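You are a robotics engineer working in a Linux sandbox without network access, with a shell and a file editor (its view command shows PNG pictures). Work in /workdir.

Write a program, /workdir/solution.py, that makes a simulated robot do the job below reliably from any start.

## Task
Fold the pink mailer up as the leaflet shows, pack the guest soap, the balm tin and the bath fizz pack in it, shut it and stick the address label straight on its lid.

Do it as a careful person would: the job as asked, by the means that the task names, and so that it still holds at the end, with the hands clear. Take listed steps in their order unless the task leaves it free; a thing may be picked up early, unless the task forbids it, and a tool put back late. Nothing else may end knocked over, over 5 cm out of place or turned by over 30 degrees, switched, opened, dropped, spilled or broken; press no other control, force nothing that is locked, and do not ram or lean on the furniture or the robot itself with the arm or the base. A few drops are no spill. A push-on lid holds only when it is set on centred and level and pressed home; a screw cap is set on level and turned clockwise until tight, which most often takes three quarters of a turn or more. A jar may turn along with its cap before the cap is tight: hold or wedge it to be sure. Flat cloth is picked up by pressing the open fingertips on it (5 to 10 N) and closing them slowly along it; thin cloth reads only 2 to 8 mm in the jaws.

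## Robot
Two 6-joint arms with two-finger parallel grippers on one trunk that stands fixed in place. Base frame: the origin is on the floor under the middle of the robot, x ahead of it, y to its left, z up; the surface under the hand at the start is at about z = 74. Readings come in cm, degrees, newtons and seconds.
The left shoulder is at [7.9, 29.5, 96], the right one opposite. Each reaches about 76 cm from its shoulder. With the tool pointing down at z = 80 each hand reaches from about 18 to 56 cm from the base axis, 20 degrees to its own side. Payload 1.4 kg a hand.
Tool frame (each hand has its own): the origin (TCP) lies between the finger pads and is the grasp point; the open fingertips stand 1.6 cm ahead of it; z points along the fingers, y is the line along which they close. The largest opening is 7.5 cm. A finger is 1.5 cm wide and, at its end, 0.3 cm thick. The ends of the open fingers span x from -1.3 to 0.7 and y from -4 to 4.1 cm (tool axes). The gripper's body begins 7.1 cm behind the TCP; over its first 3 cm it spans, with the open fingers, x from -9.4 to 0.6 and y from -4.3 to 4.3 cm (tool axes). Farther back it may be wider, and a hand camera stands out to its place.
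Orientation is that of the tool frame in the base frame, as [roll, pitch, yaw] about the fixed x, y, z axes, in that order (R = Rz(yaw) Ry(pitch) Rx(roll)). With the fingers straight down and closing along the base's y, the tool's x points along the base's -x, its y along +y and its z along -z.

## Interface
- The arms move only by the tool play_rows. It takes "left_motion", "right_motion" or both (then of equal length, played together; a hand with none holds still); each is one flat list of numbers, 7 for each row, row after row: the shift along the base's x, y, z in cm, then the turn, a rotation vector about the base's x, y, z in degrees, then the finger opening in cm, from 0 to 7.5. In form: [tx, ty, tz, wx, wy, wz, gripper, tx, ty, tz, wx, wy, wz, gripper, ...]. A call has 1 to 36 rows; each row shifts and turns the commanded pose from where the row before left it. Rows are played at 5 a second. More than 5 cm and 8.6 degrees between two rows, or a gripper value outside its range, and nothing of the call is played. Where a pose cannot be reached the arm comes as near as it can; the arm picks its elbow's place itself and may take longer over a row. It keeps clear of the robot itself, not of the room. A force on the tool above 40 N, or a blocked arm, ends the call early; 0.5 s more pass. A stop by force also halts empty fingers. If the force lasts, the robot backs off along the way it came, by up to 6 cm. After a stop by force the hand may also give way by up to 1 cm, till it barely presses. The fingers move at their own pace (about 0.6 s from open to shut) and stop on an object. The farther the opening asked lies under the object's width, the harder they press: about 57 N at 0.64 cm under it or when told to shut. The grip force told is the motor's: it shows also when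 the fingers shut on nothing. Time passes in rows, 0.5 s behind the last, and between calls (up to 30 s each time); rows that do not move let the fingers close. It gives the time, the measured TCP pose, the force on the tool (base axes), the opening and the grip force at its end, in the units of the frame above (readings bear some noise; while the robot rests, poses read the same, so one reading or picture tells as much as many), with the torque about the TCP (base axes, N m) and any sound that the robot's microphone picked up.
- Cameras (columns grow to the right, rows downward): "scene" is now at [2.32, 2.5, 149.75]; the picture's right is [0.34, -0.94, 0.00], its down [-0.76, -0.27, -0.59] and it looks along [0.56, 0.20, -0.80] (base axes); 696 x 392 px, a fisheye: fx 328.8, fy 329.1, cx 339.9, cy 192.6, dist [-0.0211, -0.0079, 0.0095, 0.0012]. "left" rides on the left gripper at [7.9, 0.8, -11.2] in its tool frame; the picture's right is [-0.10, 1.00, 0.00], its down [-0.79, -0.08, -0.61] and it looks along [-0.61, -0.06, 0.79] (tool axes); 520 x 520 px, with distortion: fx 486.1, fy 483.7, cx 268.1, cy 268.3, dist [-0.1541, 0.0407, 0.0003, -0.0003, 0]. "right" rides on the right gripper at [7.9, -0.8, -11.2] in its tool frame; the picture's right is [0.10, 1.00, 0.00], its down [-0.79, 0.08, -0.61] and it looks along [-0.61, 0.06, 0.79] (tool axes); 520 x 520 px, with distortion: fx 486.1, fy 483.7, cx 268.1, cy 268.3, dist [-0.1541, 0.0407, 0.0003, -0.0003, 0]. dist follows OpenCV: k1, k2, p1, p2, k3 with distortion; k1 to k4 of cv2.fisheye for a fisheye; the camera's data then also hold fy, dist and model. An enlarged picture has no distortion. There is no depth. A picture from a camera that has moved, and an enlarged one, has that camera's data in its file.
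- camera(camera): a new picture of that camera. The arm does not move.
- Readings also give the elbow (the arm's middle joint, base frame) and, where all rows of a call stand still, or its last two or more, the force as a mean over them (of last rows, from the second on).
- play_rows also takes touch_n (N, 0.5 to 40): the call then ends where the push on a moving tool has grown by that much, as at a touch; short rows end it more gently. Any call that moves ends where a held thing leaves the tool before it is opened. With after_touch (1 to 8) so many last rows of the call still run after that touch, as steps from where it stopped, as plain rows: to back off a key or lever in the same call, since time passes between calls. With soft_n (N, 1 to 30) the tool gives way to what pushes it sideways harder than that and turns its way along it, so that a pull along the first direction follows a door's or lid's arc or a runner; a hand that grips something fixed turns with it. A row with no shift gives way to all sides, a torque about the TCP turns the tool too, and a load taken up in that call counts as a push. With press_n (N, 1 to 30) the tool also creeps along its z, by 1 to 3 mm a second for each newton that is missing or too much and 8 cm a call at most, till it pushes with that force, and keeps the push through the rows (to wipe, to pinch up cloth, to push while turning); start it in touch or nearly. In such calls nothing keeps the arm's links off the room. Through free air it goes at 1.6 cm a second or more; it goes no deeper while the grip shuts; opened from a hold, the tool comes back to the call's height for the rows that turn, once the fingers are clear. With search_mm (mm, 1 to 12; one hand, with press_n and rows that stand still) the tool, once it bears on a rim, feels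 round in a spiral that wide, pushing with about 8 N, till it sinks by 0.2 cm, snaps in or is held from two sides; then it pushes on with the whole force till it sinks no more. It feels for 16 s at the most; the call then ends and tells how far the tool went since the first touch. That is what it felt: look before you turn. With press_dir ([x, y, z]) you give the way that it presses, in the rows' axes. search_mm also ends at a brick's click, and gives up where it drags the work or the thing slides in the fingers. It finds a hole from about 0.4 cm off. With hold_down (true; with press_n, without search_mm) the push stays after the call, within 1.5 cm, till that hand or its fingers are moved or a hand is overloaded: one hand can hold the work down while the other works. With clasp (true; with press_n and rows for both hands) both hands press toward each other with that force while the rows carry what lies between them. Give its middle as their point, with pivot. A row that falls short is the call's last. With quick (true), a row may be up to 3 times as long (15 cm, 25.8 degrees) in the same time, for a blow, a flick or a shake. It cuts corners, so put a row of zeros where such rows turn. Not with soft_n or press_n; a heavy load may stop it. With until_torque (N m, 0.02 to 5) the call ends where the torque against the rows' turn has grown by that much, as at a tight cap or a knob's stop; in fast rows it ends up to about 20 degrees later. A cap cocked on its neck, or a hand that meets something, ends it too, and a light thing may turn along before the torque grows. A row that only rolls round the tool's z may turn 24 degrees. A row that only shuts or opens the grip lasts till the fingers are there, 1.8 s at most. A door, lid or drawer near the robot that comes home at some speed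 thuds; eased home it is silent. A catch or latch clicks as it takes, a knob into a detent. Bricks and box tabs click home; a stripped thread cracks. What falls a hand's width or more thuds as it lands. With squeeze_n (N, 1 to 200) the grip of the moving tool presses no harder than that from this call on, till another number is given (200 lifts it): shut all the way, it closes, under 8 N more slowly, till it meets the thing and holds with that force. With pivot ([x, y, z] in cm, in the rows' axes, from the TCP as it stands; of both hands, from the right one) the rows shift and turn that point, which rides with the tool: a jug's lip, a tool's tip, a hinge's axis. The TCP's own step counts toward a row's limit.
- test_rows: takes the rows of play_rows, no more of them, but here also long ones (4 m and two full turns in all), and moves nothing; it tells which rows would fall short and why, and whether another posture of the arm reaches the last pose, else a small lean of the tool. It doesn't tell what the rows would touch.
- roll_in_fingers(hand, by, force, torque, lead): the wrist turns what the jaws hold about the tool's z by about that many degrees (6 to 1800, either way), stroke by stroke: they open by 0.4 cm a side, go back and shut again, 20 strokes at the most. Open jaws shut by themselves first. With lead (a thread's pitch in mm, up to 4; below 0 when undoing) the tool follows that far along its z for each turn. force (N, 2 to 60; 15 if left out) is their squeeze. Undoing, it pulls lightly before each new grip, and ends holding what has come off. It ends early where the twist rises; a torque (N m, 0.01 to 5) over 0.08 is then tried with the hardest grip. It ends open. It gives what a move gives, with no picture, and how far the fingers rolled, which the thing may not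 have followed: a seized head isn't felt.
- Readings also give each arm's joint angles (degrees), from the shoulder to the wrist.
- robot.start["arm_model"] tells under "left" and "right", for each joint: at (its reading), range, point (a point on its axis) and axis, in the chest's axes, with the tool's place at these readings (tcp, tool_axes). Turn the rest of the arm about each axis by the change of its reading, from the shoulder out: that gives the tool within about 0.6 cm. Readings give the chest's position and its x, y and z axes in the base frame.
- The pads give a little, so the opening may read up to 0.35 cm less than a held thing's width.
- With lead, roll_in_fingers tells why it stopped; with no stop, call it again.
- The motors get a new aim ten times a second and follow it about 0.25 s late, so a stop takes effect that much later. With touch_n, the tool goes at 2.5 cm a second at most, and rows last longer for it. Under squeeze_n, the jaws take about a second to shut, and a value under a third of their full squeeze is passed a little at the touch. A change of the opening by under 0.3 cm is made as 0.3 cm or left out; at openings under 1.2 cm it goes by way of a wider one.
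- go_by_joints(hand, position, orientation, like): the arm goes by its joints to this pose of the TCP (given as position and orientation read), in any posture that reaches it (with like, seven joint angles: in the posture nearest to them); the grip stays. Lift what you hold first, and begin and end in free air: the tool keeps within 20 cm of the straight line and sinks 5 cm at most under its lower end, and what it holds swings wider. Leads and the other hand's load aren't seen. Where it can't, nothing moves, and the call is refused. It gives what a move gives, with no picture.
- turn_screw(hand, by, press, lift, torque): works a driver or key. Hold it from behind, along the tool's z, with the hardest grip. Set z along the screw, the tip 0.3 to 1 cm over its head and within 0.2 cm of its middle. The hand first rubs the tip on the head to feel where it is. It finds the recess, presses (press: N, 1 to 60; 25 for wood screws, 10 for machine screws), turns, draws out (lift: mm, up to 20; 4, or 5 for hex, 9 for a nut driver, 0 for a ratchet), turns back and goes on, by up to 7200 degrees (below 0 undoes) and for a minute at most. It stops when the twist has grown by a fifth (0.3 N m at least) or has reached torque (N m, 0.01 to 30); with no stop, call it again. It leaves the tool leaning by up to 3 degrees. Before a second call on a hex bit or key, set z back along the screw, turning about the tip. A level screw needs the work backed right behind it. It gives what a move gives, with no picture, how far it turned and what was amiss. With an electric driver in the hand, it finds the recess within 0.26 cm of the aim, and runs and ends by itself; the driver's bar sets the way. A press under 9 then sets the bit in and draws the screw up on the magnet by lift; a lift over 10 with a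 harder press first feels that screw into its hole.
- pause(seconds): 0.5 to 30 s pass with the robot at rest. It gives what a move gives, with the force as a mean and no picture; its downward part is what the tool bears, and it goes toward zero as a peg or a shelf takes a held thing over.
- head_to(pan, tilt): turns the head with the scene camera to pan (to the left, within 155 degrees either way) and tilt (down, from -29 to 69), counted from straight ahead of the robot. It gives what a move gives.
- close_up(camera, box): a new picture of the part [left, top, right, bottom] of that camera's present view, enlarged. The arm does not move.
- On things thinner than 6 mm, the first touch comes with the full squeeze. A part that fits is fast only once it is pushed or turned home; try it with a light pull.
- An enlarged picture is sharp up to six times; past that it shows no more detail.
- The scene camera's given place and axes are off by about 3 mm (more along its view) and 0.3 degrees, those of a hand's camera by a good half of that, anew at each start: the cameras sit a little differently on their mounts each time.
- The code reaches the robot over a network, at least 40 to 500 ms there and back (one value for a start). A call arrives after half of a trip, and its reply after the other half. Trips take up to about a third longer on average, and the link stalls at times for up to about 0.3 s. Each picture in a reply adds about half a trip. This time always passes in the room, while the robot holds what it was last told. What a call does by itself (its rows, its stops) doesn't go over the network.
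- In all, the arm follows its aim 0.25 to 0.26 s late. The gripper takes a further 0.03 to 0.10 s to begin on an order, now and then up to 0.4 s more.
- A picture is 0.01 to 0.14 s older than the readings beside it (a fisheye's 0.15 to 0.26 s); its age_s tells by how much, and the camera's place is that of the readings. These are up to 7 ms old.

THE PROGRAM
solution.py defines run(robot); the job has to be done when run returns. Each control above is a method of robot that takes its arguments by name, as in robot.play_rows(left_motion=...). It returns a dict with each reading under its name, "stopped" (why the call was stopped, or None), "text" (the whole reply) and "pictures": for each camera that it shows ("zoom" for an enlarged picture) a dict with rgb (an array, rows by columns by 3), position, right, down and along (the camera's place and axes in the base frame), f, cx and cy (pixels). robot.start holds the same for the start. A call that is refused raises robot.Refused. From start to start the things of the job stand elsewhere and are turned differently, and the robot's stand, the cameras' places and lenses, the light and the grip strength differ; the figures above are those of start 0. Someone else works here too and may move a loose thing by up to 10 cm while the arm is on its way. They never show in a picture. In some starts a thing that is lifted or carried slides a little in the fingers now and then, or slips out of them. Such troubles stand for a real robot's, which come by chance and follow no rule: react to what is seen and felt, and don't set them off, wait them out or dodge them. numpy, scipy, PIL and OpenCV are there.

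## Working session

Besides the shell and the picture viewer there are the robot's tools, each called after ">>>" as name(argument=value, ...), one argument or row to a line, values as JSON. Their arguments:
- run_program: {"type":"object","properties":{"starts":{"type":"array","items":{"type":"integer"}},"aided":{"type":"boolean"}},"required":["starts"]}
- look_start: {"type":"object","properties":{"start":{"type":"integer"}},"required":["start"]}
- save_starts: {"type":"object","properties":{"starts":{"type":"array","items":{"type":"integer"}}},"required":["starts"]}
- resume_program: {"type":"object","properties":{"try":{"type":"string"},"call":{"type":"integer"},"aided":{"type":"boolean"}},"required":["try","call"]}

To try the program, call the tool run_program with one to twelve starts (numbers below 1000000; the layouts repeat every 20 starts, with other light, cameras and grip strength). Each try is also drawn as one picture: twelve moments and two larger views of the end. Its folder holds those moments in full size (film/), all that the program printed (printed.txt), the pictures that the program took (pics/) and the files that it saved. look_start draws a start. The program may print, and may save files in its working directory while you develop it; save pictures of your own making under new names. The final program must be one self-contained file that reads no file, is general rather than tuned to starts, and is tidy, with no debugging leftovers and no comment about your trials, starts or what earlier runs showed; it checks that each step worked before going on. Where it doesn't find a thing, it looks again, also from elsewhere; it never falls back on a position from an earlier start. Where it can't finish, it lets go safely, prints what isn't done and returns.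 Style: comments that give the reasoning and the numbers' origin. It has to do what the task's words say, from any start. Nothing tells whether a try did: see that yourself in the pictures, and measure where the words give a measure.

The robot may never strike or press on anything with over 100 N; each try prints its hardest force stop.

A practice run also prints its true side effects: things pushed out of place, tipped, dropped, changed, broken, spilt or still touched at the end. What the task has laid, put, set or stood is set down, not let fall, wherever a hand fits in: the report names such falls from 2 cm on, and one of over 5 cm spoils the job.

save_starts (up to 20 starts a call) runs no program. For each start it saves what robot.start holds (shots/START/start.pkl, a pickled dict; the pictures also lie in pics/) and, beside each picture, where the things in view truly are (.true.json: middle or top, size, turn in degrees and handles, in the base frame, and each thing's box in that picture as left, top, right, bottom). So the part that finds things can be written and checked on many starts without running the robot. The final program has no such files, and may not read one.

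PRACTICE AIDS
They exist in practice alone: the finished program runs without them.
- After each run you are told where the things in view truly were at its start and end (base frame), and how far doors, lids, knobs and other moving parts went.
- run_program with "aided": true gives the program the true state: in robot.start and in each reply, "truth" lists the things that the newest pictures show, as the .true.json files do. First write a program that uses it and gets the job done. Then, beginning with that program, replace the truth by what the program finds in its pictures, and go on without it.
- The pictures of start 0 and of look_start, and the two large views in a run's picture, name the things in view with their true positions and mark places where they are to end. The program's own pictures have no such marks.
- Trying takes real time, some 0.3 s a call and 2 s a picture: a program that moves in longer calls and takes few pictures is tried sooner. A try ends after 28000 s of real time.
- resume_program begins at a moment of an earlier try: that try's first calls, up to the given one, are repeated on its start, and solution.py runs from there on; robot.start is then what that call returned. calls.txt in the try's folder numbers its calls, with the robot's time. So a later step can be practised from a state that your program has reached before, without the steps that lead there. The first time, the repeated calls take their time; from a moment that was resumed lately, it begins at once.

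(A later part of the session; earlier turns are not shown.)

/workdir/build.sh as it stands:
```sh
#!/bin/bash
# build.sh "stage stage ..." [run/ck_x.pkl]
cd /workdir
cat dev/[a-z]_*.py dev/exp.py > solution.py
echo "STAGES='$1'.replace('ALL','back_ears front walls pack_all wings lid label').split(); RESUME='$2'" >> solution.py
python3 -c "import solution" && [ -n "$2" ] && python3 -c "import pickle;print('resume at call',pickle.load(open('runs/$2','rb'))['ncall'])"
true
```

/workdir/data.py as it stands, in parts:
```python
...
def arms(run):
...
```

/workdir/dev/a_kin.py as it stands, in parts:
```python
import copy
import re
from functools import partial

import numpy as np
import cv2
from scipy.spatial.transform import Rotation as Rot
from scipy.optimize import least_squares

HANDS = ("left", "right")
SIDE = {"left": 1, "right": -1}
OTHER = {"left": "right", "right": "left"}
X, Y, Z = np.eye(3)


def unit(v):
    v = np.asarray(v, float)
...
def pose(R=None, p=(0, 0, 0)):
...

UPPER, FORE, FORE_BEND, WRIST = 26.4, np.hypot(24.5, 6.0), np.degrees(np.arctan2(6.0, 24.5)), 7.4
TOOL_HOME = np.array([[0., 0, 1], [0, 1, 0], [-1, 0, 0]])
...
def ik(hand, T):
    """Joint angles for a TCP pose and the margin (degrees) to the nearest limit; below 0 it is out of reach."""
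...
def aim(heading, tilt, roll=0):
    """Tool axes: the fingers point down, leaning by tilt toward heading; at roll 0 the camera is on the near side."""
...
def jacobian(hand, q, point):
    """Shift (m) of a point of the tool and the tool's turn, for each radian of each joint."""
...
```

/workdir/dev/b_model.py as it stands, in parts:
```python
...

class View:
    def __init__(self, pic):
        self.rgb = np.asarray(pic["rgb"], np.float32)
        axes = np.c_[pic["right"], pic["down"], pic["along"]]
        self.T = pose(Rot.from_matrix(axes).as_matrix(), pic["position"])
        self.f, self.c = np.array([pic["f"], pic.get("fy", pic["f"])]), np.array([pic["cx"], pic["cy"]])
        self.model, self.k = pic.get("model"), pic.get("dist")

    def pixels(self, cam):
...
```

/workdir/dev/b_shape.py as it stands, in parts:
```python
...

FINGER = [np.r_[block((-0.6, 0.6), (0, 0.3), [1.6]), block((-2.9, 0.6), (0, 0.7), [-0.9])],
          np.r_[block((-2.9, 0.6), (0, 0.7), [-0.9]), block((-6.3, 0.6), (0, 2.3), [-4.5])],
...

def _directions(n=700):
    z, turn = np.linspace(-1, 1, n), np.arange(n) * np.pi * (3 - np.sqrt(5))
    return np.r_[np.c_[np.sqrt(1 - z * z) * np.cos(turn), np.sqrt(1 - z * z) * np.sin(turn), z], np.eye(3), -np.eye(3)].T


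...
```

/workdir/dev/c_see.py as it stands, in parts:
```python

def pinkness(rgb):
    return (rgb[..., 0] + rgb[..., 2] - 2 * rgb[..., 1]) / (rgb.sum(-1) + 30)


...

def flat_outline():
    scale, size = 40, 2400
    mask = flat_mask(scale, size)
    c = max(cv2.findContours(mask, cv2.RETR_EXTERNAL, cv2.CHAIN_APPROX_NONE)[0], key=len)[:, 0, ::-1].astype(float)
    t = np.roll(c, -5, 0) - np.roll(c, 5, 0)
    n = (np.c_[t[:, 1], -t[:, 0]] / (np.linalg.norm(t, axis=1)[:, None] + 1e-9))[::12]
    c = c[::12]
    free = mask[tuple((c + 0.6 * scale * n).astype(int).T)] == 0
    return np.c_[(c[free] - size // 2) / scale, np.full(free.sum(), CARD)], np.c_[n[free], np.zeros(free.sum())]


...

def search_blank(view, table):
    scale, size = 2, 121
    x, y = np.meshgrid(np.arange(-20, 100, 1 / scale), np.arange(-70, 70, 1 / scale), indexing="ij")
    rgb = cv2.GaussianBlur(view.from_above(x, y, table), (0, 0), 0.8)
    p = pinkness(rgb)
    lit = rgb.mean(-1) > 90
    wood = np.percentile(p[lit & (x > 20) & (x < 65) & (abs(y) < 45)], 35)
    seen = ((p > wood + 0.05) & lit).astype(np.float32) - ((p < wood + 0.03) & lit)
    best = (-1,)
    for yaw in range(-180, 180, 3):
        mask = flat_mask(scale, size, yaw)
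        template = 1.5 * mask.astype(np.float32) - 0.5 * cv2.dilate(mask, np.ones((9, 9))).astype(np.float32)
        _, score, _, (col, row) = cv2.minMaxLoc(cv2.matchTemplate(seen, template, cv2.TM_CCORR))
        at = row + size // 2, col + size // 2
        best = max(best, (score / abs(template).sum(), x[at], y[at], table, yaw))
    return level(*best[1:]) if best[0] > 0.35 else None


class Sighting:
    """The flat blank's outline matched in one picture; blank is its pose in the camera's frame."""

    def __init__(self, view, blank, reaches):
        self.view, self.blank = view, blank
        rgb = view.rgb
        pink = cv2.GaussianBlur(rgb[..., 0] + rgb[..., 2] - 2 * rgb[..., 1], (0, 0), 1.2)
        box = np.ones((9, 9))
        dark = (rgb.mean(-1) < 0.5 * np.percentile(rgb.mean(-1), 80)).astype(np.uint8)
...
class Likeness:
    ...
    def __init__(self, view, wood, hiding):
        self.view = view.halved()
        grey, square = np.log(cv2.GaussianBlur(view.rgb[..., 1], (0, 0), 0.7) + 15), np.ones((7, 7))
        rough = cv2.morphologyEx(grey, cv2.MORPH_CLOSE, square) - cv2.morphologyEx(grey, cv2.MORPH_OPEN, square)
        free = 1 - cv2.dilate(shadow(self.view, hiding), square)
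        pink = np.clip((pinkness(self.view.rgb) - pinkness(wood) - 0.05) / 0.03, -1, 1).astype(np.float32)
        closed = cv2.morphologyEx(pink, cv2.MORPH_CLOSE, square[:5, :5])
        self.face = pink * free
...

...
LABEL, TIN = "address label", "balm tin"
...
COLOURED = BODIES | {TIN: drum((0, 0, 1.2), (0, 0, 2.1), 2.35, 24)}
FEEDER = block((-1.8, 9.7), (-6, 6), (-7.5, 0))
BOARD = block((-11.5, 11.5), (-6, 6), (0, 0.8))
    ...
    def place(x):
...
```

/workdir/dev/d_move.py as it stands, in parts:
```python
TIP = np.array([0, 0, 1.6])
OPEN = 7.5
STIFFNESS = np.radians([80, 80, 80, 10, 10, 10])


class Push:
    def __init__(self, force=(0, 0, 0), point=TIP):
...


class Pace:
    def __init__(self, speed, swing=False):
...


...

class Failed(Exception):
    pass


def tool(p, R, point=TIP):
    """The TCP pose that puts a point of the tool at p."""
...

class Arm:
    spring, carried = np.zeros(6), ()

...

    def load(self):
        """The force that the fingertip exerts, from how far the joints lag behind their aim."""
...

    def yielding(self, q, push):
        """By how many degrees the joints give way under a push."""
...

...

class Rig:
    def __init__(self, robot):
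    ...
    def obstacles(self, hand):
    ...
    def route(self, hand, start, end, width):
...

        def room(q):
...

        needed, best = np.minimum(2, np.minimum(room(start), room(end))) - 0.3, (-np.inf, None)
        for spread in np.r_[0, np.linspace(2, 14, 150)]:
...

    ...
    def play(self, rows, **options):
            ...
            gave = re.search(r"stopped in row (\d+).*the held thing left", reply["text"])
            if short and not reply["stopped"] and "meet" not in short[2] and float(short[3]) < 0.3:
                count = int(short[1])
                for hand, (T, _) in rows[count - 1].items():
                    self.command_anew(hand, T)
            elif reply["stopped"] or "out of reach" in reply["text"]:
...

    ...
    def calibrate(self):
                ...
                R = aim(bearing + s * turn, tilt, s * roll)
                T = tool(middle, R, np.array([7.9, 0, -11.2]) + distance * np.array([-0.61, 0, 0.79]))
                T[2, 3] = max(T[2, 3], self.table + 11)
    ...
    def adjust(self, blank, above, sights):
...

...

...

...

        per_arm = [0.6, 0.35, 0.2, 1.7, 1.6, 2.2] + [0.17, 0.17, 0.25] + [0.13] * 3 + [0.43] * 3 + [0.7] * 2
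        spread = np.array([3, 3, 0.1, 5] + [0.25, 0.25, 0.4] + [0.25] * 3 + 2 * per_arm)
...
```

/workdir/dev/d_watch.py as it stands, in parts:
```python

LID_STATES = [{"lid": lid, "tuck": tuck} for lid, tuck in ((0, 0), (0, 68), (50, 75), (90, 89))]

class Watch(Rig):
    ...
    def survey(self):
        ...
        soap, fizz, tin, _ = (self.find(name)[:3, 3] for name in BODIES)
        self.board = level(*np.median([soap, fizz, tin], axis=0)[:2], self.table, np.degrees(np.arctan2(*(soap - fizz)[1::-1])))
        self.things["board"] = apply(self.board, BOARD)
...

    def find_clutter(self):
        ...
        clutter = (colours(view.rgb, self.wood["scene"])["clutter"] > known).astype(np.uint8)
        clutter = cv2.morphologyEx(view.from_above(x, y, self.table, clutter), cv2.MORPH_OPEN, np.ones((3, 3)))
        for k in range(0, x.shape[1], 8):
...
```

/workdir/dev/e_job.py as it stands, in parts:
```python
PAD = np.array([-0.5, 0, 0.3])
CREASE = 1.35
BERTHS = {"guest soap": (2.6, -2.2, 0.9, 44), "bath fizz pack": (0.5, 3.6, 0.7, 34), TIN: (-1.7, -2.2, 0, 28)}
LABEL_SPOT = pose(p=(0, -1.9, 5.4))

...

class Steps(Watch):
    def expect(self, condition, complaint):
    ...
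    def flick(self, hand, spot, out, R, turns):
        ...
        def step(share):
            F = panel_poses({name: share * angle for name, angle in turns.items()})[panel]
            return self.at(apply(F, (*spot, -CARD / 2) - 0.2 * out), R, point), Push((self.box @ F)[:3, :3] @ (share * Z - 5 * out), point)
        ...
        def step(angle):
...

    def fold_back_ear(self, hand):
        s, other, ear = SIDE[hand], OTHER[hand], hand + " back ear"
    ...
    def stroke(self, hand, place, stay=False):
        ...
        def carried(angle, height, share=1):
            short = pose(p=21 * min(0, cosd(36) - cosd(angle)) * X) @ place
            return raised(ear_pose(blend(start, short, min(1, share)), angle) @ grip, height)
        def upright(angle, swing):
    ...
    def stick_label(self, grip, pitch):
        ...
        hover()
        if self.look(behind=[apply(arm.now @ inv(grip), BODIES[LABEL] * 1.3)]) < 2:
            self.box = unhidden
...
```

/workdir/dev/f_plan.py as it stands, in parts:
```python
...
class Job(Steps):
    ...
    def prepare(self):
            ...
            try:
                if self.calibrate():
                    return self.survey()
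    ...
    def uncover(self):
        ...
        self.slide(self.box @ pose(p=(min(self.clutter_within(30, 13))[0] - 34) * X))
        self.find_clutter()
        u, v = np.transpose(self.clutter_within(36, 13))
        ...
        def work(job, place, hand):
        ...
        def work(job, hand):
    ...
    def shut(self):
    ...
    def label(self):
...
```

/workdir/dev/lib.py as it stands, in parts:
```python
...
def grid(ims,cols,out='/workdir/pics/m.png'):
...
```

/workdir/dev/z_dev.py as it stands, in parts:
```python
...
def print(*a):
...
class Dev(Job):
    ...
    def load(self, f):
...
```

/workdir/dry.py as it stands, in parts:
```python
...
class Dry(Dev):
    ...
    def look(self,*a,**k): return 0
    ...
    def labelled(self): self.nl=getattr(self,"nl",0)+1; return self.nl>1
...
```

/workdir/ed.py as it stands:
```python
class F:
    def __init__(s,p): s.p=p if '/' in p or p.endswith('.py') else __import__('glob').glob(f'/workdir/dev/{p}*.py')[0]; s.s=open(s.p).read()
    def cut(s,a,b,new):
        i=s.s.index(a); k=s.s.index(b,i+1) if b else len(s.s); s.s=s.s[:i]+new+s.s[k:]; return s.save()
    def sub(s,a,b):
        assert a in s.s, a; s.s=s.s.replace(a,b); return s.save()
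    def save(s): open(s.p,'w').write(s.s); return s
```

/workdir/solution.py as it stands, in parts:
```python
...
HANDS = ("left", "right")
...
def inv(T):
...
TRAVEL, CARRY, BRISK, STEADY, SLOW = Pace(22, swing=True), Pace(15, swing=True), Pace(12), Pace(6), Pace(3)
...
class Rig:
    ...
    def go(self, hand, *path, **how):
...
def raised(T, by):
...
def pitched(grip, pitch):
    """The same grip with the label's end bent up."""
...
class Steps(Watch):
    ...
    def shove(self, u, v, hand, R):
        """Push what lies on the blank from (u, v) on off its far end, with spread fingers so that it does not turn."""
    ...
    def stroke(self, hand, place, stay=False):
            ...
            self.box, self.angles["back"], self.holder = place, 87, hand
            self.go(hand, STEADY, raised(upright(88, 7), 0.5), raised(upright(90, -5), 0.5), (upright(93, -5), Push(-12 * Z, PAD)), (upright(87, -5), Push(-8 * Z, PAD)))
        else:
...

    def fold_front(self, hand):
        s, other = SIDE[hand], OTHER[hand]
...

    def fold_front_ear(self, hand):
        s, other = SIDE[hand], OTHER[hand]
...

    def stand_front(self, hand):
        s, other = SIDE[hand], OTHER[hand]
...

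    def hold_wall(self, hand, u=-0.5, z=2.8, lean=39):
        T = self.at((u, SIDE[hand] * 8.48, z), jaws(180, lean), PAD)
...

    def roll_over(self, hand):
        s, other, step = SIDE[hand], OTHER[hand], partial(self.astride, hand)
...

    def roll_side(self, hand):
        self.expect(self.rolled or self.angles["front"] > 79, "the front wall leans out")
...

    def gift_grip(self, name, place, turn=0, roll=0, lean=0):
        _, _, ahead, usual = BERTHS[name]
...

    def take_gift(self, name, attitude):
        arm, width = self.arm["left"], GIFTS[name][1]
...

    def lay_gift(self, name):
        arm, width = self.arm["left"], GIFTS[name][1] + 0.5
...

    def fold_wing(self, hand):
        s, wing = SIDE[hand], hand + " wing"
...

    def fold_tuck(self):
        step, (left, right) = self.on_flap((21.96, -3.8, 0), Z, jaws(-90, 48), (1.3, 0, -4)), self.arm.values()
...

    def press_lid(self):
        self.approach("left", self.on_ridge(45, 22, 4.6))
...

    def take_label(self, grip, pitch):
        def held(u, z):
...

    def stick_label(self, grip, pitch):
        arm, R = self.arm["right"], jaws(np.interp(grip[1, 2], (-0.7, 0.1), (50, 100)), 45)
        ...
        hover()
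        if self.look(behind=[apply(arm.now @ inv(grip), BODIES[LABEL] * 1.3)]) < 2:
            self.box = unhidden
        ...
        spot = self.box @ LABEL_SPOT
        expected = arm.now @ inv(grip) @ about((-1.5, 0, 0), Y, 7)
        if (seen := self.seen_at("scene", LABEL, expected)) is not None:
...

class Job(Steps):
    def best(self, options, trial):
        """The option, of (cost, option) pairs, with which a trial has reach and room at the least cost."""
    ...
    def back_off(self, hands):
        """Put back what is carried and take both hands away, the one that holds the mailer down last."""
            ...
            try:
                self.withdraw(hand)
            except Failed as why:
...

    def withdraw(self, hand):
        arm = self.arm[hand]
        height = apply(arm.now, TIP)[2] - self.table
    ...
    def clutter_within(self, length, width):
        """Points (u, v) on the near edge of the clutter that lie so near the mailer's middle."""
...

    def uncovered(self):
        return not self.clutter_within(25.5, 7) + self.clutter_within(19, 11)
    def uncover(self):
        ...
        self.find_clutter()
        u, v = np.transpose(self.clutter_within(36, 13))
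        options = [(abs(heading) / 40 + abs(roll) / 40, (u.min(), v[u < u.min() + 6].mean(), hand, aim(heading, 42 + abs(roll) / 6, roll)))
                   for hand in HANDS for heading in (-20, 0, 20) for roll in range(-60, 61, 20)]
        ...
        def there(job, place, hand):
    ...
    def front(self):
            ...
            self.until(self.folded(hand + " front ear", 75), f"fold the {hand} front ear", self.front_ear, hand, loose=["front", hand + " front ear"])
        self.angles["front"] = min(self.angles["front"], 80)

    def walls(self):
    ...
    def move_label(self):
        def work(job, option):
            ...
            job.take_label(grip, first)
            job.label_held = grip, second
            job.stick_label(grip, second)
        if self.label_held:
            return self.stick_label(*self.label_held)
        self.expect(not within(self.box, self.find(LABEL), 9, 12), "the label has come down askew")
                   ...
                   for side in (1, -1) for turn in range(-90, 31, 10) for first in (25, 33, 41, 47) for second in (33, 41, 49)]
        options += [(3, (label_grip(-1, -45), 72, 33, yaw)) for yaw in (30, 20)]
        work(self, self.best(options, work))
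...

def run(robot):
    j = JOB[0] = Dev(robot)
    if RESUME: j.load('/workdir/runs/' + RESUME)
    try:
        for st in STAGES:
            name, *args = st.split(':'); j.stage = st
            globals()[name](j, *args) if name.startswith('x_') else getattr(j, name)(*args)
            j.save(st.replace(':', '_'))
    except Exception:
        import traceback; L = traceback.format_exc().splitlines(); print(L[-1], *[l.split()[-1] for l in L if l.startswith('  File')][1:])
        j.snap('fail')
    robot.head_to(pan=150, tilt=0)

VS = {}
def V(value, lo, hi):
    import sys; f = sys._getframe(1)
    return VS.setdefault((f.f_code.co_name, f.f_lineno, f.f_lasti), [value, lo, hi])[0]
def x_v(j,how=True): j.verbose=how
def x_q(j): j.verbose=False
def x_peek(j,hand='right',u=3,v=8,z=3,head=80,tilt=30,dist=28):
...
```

```bash
cd /workdir && cat > doc.py <<'F'
"""helpers to put docstrings and comments into the dev files"""
import glob,re,textwrap
W=150
class Doc:
    def __init__(s,p): s.f=glob.glob(f'/workdir/dev/{p}*.py')[0]; s.L=open(s.f).read().split('\n')
    def find(s,start,n=0):
        k=[i for i,l in enumerate(s.L) if l.strip().startswith(start)]; assert len(k)>n,(s.f,start); return k[n]
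    def d(s,name,text,n=0):
        i=s.find(name if name.startswith('class') else f'def {name}(',n); ind=re.match(' *',s.L[i])[0]+'    '
        if s.L[i+1].strip().startswith('"""'):
            j=i+1
            while not s.L[j].rstrip().endswith('"""'): j+=1
            del s.L[i+1:j+1]
        elif name.startswith('class'): s.L.insert(i+1,'')
        s.L[i+1:i+1]=textwrap.wrap('"""'+text+'"""',W,initial_indent=ind,subsequent_indent=ind); return s.w()
    def c(s,start,text,n=0):
        i=s.find(start,n); ind=re.match(' *',s.L[i])[0]+'# '
        s.L[i:i]=textwrap.wrap(text,W,initial_indent=ind,subsequent_indent=ind); return s.w()
    def head(s,title):
        s.L[2:2]=[f'# ---- {title} '.ljust(W,'-'),'']+['']*bool(re.match('def|class',s.L[2])); return s.w()
    def w(s): open(s.f,'w').write('\n'.join(s.L)); return s
F
PYTHONPATH=. python3 - <<'F'
from ed import F
from doc import Doc
F('e_').sub('BODIES[LABEL] * 1.3)]) < 2:','BODIES[LABEL] * 1.3)]) < 0.7:')
F('a_kin').sub('import copy\n','''"""Fold the pink mailer, pack the three gifts, shut it and stick the address label on.

The order is the leaflet's: back and front wall with their ears, side walls rolled over the ears till their tabs click,
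gifts, the lid's wings and tuck, lid, label.

Three things shape the program:
- The arms are soft and their readings are some degrees off. So the flat blank first serves to calibrate arms and cameras,
  and every move carries the force that it is to exert, which is turned into an offset of the joints' aim.
- Creases spring back to about half of the angle that they were bent to. So flaps are bent far past square, and then stand by themselves.
- Things slip or get moved. So a model of the mailer is matched to a picture after each step, and a step is repeated till it is seen to be done.

Units are cm, degrees, newtons and seconds. The mailer's frame lies under the middle of its base: u toward the back wall, v to the left, z up.
"""
import copy
''').sub('import numpy as np\nimport cv2\nfrom scipy.spatial.transform import Rotation as Rot\nfrom scipy.optimize import least_squares\n','import cv2\nimport numpy as np\nfrom scipy.optimize import least_squares\nfrom scipy.spatial.transform import Rotation as Rot\n').sub('X, Y, Z = np.eye(3)\n','X, Y, Z = np.eye(3)\n\n\n'+'# ---- Poses and arm kinematics '.ljust(150,'-')+'\n')
(Doc('a_kin').d('about','The turn about an axis through a point.')
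 .c('UPPER, FORE',"Link lengths and joint ranges are those of the robot's arm model, without its fixed third joint and 2 degrees inside each stop."))
(Doc('b_model').head('Models of the mailer, the cameras and the robot')
 .c('CARD =',"The card's thickness, as the jaws read it.")
 .d('_panels',"For each panel: its parent, a point and the axis of its crease, and its outline in the flat blank, measured in enlarged pictures.")
 .d('panel_poses',"The pose that takes each panel from the flat blank to where it is, given the angles of the creases.")
 .d('class View','A picture with its camera: T is the pose, f and c are focal lengths and centre, k is the distortion.')
 .d('from_above','The picture, or an image of the same size, spread on a level grid.'))
(Doc('b_shape').d('block','The corners of a box.').d('drum','The corners of a prism from a to b.')
 .c('FINGER =',"The hand in tool axes, the wrist and the forearm in their links' axes: from the robot's description and its outline in the pictures.")
 .d('_directions','Directions spread evenly over the sphere, and the six axes.')
 .c('TRUNK =',"The plate that bears the arms and the two shoulder posts, as seen from the head."))
(Doc('c_see').head('Seeing')
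 .d('pinkness',"The card lacks green, while the wood's green lies midway between its red and blue. Shade cancels out.")
 .d('flat_outline',"Points 3 mm apart on the blank's outline and their outward normals, without those in its narrow slits.")
 .d('nudge','The pose of a shift x[:3] and a turn x[3:6].').d('level','The pose of a thing that lies flat.')
 .d('within',"Whether a place lies within that length and width of a frame's origin.")
 .d('search_blank',"The flat blank's place anywhere on the table, or None: its shape has to be pink, and a 2 cm band around it must not be.")
 .d('class Sighting',"The flat blank's outline matched in one picture; blank is its pose in the camera's frame. The edge is sought across the outline within ever shorter reaches (pixels): first as a change of colour, at last as the sharpest step. Dark areas are the robot.")
 .c('pink = np.clip',"The card's pinkness lies about 0.1 over the wood's, so the line between them is drawn at 0.05.")
 .d('share',"The share of the drawn faces that is pink in the picture.")
 .c('GIFTS =',"Length, width (across which they are gripped) and height, measured in enlarged pictures. Only the tin's lid is yellow.")
 .c('FEEDER =',"In the label's frame: the label's first 2.7 cm jut out over the feeder's edge."))
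F('d_move').cut('    def load(self):','    def yielding','')
open('dev/z_dev.py','a').write('''
def _load(self):
    lag = ik(self.hand, self.sent)[0] - self.q_read - self.bias - self.friction * self.way
    J = jacobian(self.hand, self.q_read, TIP + self.push[3:])[:3].T
    return np.linalg.lstsq(J / (STIFFNESS * self.friction)[:, None], lag / self.friction, rcond=None)[0]
Arm.load = _load
''')
(Doc('d_move').head('Moving')
 .c('STIFFNESS =',"N m for each degree that a joint lags behind its aim, from the force readings against that lag.")
 .d('class Push',"An item of a path: the force (base axes) that a point of the tool is to exert from there on.")
 .d('class Pace',"An item of a path: the fingertips' speed (cm/s) from there on. With swing the arm finds its own way round obstacles.")
 .d('class Failed',"A step did not work.")
 .d('class Arm',"One arm: q, grip and push are what is wanted, sent is the commanded pose, way is the side (-1 to 1) toward which each joint last moved. The errors of joints (offset), shoulder (stand) and camera (mount) and the joints' lags (bias, friction) are found by calibrating.")
 .d('now',"Where the tool really is.")
 .d('command',"The pose to command: each joint is aimed past q by its friction and by what the push makes it yield. A lasting hard push eases the friction.")
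 .d('class Rig',"The robot: its moves, pictures and calibration.")
 .c('needed, best =',"Each part keeps 2 cm from each obstacle, or the gap that it has at the way's ends.")
 .d('move',"Play paths ({hand: items}) together, then rest for some rows. Openings under 1.2 cm would go by way of a wider one, so they mean shut.")
 .c('if short and not',"A joint has just grazed its stop: carry on from that row.")
 .d('command_anew',"Rows are relative, so an absolute move to about the present pose ties the commanded pose down.")
 .d('park',"Beside the shoulders the hands hide nothing and leave each other room.")
 .d('calibrate',"Find the flat blank, and view it with each hand's camera in six attitudes that spread over the wrist's range. Each view refines the errors of arms and cameras; the joints' lags in these moves give their friction.")
 .c('T = tool(middle, R',"The camera's place and line of sight in tool axes are those of the robot's description.")
 .d('adjust',"Fit the blank's place, the table's height and the errors of arms and cameras so that all sightings agree. Gives the blank's place.")
 .c('per_arm =',"Likely sizes of the errors, after the robot's description: joints, camera mount, shoulder; then blank, scene camera, both arms."))
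(Doc('d_watch').head('Keeping track')
 .c('LID_STATES',"After a try at shutting: untouched, with the tuck creased, sprung half open, shut.")
 .d('hiding',"The robot's bodies that may hide things from the head.")
 .d('look',"Find the mailer anew, with the angles of the loose panels, also where it is partly behind some bodies. Gives how far it is from where it was expected. A far jump has to be confirmed by a second picture; the third is a wide one.")
 .d('support',"The height of what a thing lies on at that place: feeder, board, table or the mailer's base.")
 .c('self.board = level',"The gifts lie in a row along the board's middle.")
 .d('find_clutter',"Find, in strips of 4 cm, the near edge of whatever stands at the back of the table. Behind it a slope is fenced off that covers both a heap of cloth and the leaning leaflet."))
(Doc('e_').head('The steps')
 .c('PAD =',"The middle of the pads in tool axes.")
 .c('CREASE =',"The moment (N cm) that bends 1 cm of crease, from the force readings.")
 .c('BERTHS =',"For each gift: u and v of its place, which leaves room for the fingers and for the tuck behind the front wall; how far before its middle it is gripped; and the hand's lean, which keeps the fingers off the lid and the front wall.")
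 .c('LABEL_SPOT =',"As on the leaflet: the long side from front to back, 2 cm right of the lid's middle.")
 .d('class Steps',"The single steps. Their places follow from the panels' outlines, with about 1 cm of clearance for the arms' errors.")
 .d('at',"The TCP pose for a place and tool axes that are given in the mailer's frame.")
 .d('hold',"Pin the base to the table with shut fingertips; 20 N keep it there while a crease is bent.")
 .d('fold_back_ear',"Bend a back ear over to 170 degrees, from where it springs back to upright. It then serves as the mailer's handle.")
 .d('stroke',"The hand takes its upright back ear, turns the back wall up with it as far as the hand can lean, and sets the mailer down at place. With stay it keeps holding the wall upright; else it eases the wall back to where the crease rests.")
 .c('short = pose(',"The lid (21 cm with wall and tuck) sweeps backward as the wall sinks, so the mailer keeps short of its place while the wall is low.") )
F
grep -n "short = pose" -B3 -A2 dev/e_job.py; python3 - <<'F'
import pickle
m=pickle.load(open('/workdir/shots/5/start.pkl','rb'))['arm_model']['left']
print([j['range'] for j in m['joints']] if 'joints' in m else m)
F
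```

```text
194-
195-        def carried(angle, height, share=1):
196-            # The lid (21 cm with wall and tuck) sweeps backward as the wall sinks, so the mailer keeps short of its place while the wall is low.
197:            short = pose(p=21 * min(0, cosd(36) - cosd(angle)) * X) @ place
198-            return raised(ear_pose(blend(start, short, min(1, share)), angle) @ grip, height)
199-
{'at': [-41.26, 23.44, 0.0, 81.63, 73.83, 90.33, -40.54], 'range': [[-148.0, 173.0], [-88.0, 118.0], [0.0, 0.0], [2.0, 175.0], [-88.0, 88.0], [2.0, 178.0], [-118.0, 118.0]], 'point': [[6.0, 30.0, -4.09], [7.51, 31.32, 0.0], [7.51, 31.32, 0.0], [15.4, 38.24, 24.22], [34.35, 54.88, 23.64], [37.43, 57.58, 16.32], [34.5, 55.03, 12.71]], 'axis': [[0.0, 0.0, -1.0], [-0.6595, 0.7517, 0.0], [0.0, 0.0, 0.0], [-0.6595, 0.7517, 0.0], [-0.6595, 0.7517, 0.0], [0.7515, 0.6594, 0.019], [-0.0105, -0.0169, 0.9998]], 'slides': [False, False, False, False, False, False, False], 'tcp': [30.23, 55.2, -0.43], 'tool_axes': [[-0.9999, -0.0127, -0.0107], [-0.0129, 0.9998, 0.0168], [0.0105, 0.0169, -0.9998]]}
```

```bash
cd /workdir && PYTHONPATH=. python3 - <<'F'
from ed import F
from doc import Doc
F('a_kin').sub("without its fixed third joint and 2 degrees inside each stop.","without its fixed third joint.")
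F('e_').sub("The lid (21 cm with wall and tuck) sweeps backward as the wall sinks, so the mailer keeps short of its place while the wall is low.","While the wall is low, it reaches far back with lid and tuck (21 cm), so the mailer keeps short of its place.")
(Doc('e_')
 .c('self.go(hand, STEADY, raised(upright(88, 7)',"The swing takes up the ear's play and leaves the hand turned outward, clear of the other wrist.")
 .d('fold_front',"A press on the half-raised lid rocks the mailer, so that a finger gets under the front wall. The wall is bent till its ears meet the table, and is kept there for some seconds, as a crease sets with time.")
 .d('fold_front_ear',"Shut fingertips sweep the ear round its upright crease, almost flat against the wall. The push leaves the wall leaning out a little.")
 .d('stand_front',"Push the front wall upright: its ears have to stand inside the side walls' creases.")
 .d('hold_wall',"Hold the box by a rolled side wall (three layers of card) and press it on the table.")
 .d('leave',"Take the push off, open the fingers and rise.")
 .d('roll_over',"The holder tilts the mailer so that a finger gets under the side's end. One sweep, up, inward over the ears and down, then bends its three creases. The marks are arguments of astride; the second set takes up a side that has sprung half open.")
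 .d('roll_side',"Roll a side wall, from whatever state it is in, over two ears that stand square.")
 .d('gift_grip',"The TCP pose on a gift, with the lower fingertip about 5 mm over what the gift lies on.")
 .d('take_gift',"The hand's own camera corrects the aim just before the grip. The squeeze is light, as the wrappers are.")
 .d('lay_gift',"The gift may have slid in the fingers, so it is measured there. It is lowered, eased toward the back wall and set down.")
 .d('on_flap',"Gives the function that sets a finger on a flap of the upright lid, whose hinge is at spot. Its arguments: the finger's side, the fingertip's angle round the hinge, the hand's turn, the opening, the share of the force, the fingertip's distance from the hinge, how far the lid gives way and how far the force is turned.")
 .d('fold_wing',"After the twist the wing rests at about 60 degrees. One finger then bends it on to 145 while the other backs the lid, which leaves it at 85: between 83 and 101 it passes inside the side wall.")
 .d('fold_tuck',"The tuck would spring back too far to pass the front wall. So the right hand bends it, and the left takes it over while it is bent.")
 .d('close',"Swing the lid down with the tuck held in. Once the tuck's end is behind the front wall, the near finger draws out.")
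 .d('press_lid',"Press down a lid whose tuck is already behind the front wall.")
 .d('take_label',"Pinch the label's free end by its faces and peel it upward. A steep hand first scoops the end up with one finger.")
 .d('stick_label',"The head checks how the label sits in the fingers. Its far end is laid down first, and the left hand presses on it while the right lets go and draws out; then the near end is pressed on.")
 .c('if self.look(behind=',"The arm now hides much of the box. If that seems to have moved, the arm goes aside for a clear look.")
 .c('expected = arm.now @ inv(grip)',"The label droops by about 7 degrees.")
)
F('f_').sub('''        u, v = np.transpose(self.clutter_within(36, 13))
''','''        if not self.clutter_within(32, 9):
            return
        u, v = np.transpose(self.clutter_within(36, 13))
''').sub('''    def withdraw(self, hand):
''','''    def give_up(self):
        """Lay a label that is still held back on its feeder, and take the hands away."""
        if self.label_held:
            T = self.places[LABEL] @ pitched(*self.label_held[:2])
            self.go("right", CARRY, raised(T, 8), SLOW, raised(T, 0.3), 3, 3, pose(p=-4 * self.places[LABEL][:3, 0]) @ raised(T, 1))
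        self.back_off(HANDS)

    def withdraw(self, hand):
''').sub('job.label_held = grip, second','job.label_held = grip, first, second').sub('self.stick_label(*self.label_held)','self.stick_label(*self.label_held[::2])')
(Doc('f_').head('The plan')
 .d('class Job',"Chooses where and with which hand each step is done, and checks it. The sites asked for are where the steps have the most reach; the angles asked for lie some degrees under those at which well-bent creases rest.")
 .d('withdraw',"Inside the mailer the fingers open only a little, so as not to spread its walls.")
 .d('uncovered',"Whether tuck and wings are free.")
 .d('slide',"Drag the flat blank to a place, by whichever spots on it the hands reach best.")
 .c('self.angles["front"] = min(',"Folding the ears strains the front wall outward, so it is to be stood up in any case.")
 .d('side',"For the first side the other hand holds the back wall upright by its ear; for the second the first side is the handle.")
 .d('packed',"Whether a gift's middle is inside the walls.")
 .d('wing',"The site for the second wing also has to suit the lid, as the box can no longer be carried then.")
 .c('options += [(3, (label_grip',"A feeder close to the trunk leaves room only for a steep hand, for which the box has to be turned.")
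 .d('move',"Wanted are 5 degrees to the joints' stops, 1.8 cm to the trunk, 1.5 cm between the hands and 1 cm to other things.")
)
open('dev/g_run.py','w').write('''

def run(robot):
    job = Job(robot)
    stages = [("folding the mailer up", [job.prepare, job.back_ears, job.front, job.walls]), ("packing the gifts", [job.pack_all]),
              ("shutting the mailer", [job.wings, job.lid]), ("sticking the label on straight", [job.label])]
    try:
        while stages:
            for step in stages[0][1]:
                step()
            del stages[0]
        print("The mailer is folded, packed, shut and labelled.")
    except Failed as why:
        print(f"Stopped: {why}. Not done: {', '.join(what for what, _ in stages)}.")
        try:
            job.give_up()
        except Failed as trouble:
            print(f"The hands could not be cleared: {trouble}.")
''')
open('final.sh','w').write('''#!/bin/bash
# final.sh : the clean, self-contained program
cd /workdir; cat dev/[a-y]_*.py | grep -v '#dev$' > solution.py; python3 -c "import solution"; python3 -m pyflakes solution.py 2>/dev/null; wc -l solution.py
''')
F
chmod +x final.sh; ./final.sh; awk 'length>150' solution.py | wc -l; grep -n "dev\|print(" solution.py | cut -c1-140; python3 dry.py ALL 11 | tail -3 | cut -c1-100; cp -r dev dev_bak_118
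```

```text
2083 solution.py
7
1736:            print(f"Mishap while trying to {what}: {why}.")
1759:                print(f"The {hand} hand was held up on its way back: {why}.")
1787:                print(f"Mishap while looking around: {why}.")
2077:        print("The mailer is folded, packed, shut and labelled.")
2079:        print(f"Stopped: {why}. Not done: {', '.join(what for what, _ in stages)}.")
2083:            print(f"The hands could not be cleared: {trouble}.")
   wings t=523 hands=2.4[6, 11]@192 cmd trunk=1.5[9]@187 card=-1.4[2, 16]@220
   lid t=577 card=-0.5[2, 3]@230 joint=6.8[3]@231
   label t=628 cmd hands=0.3[3, 0]@246 card=0.2[3, 3]@246 stuff=0.9[0, 0]@240 joint=5.2[5]@247
```

```bash
cd /workdir && ./build.sh "prepare x_v ALL"
```

```text
(no output)
```

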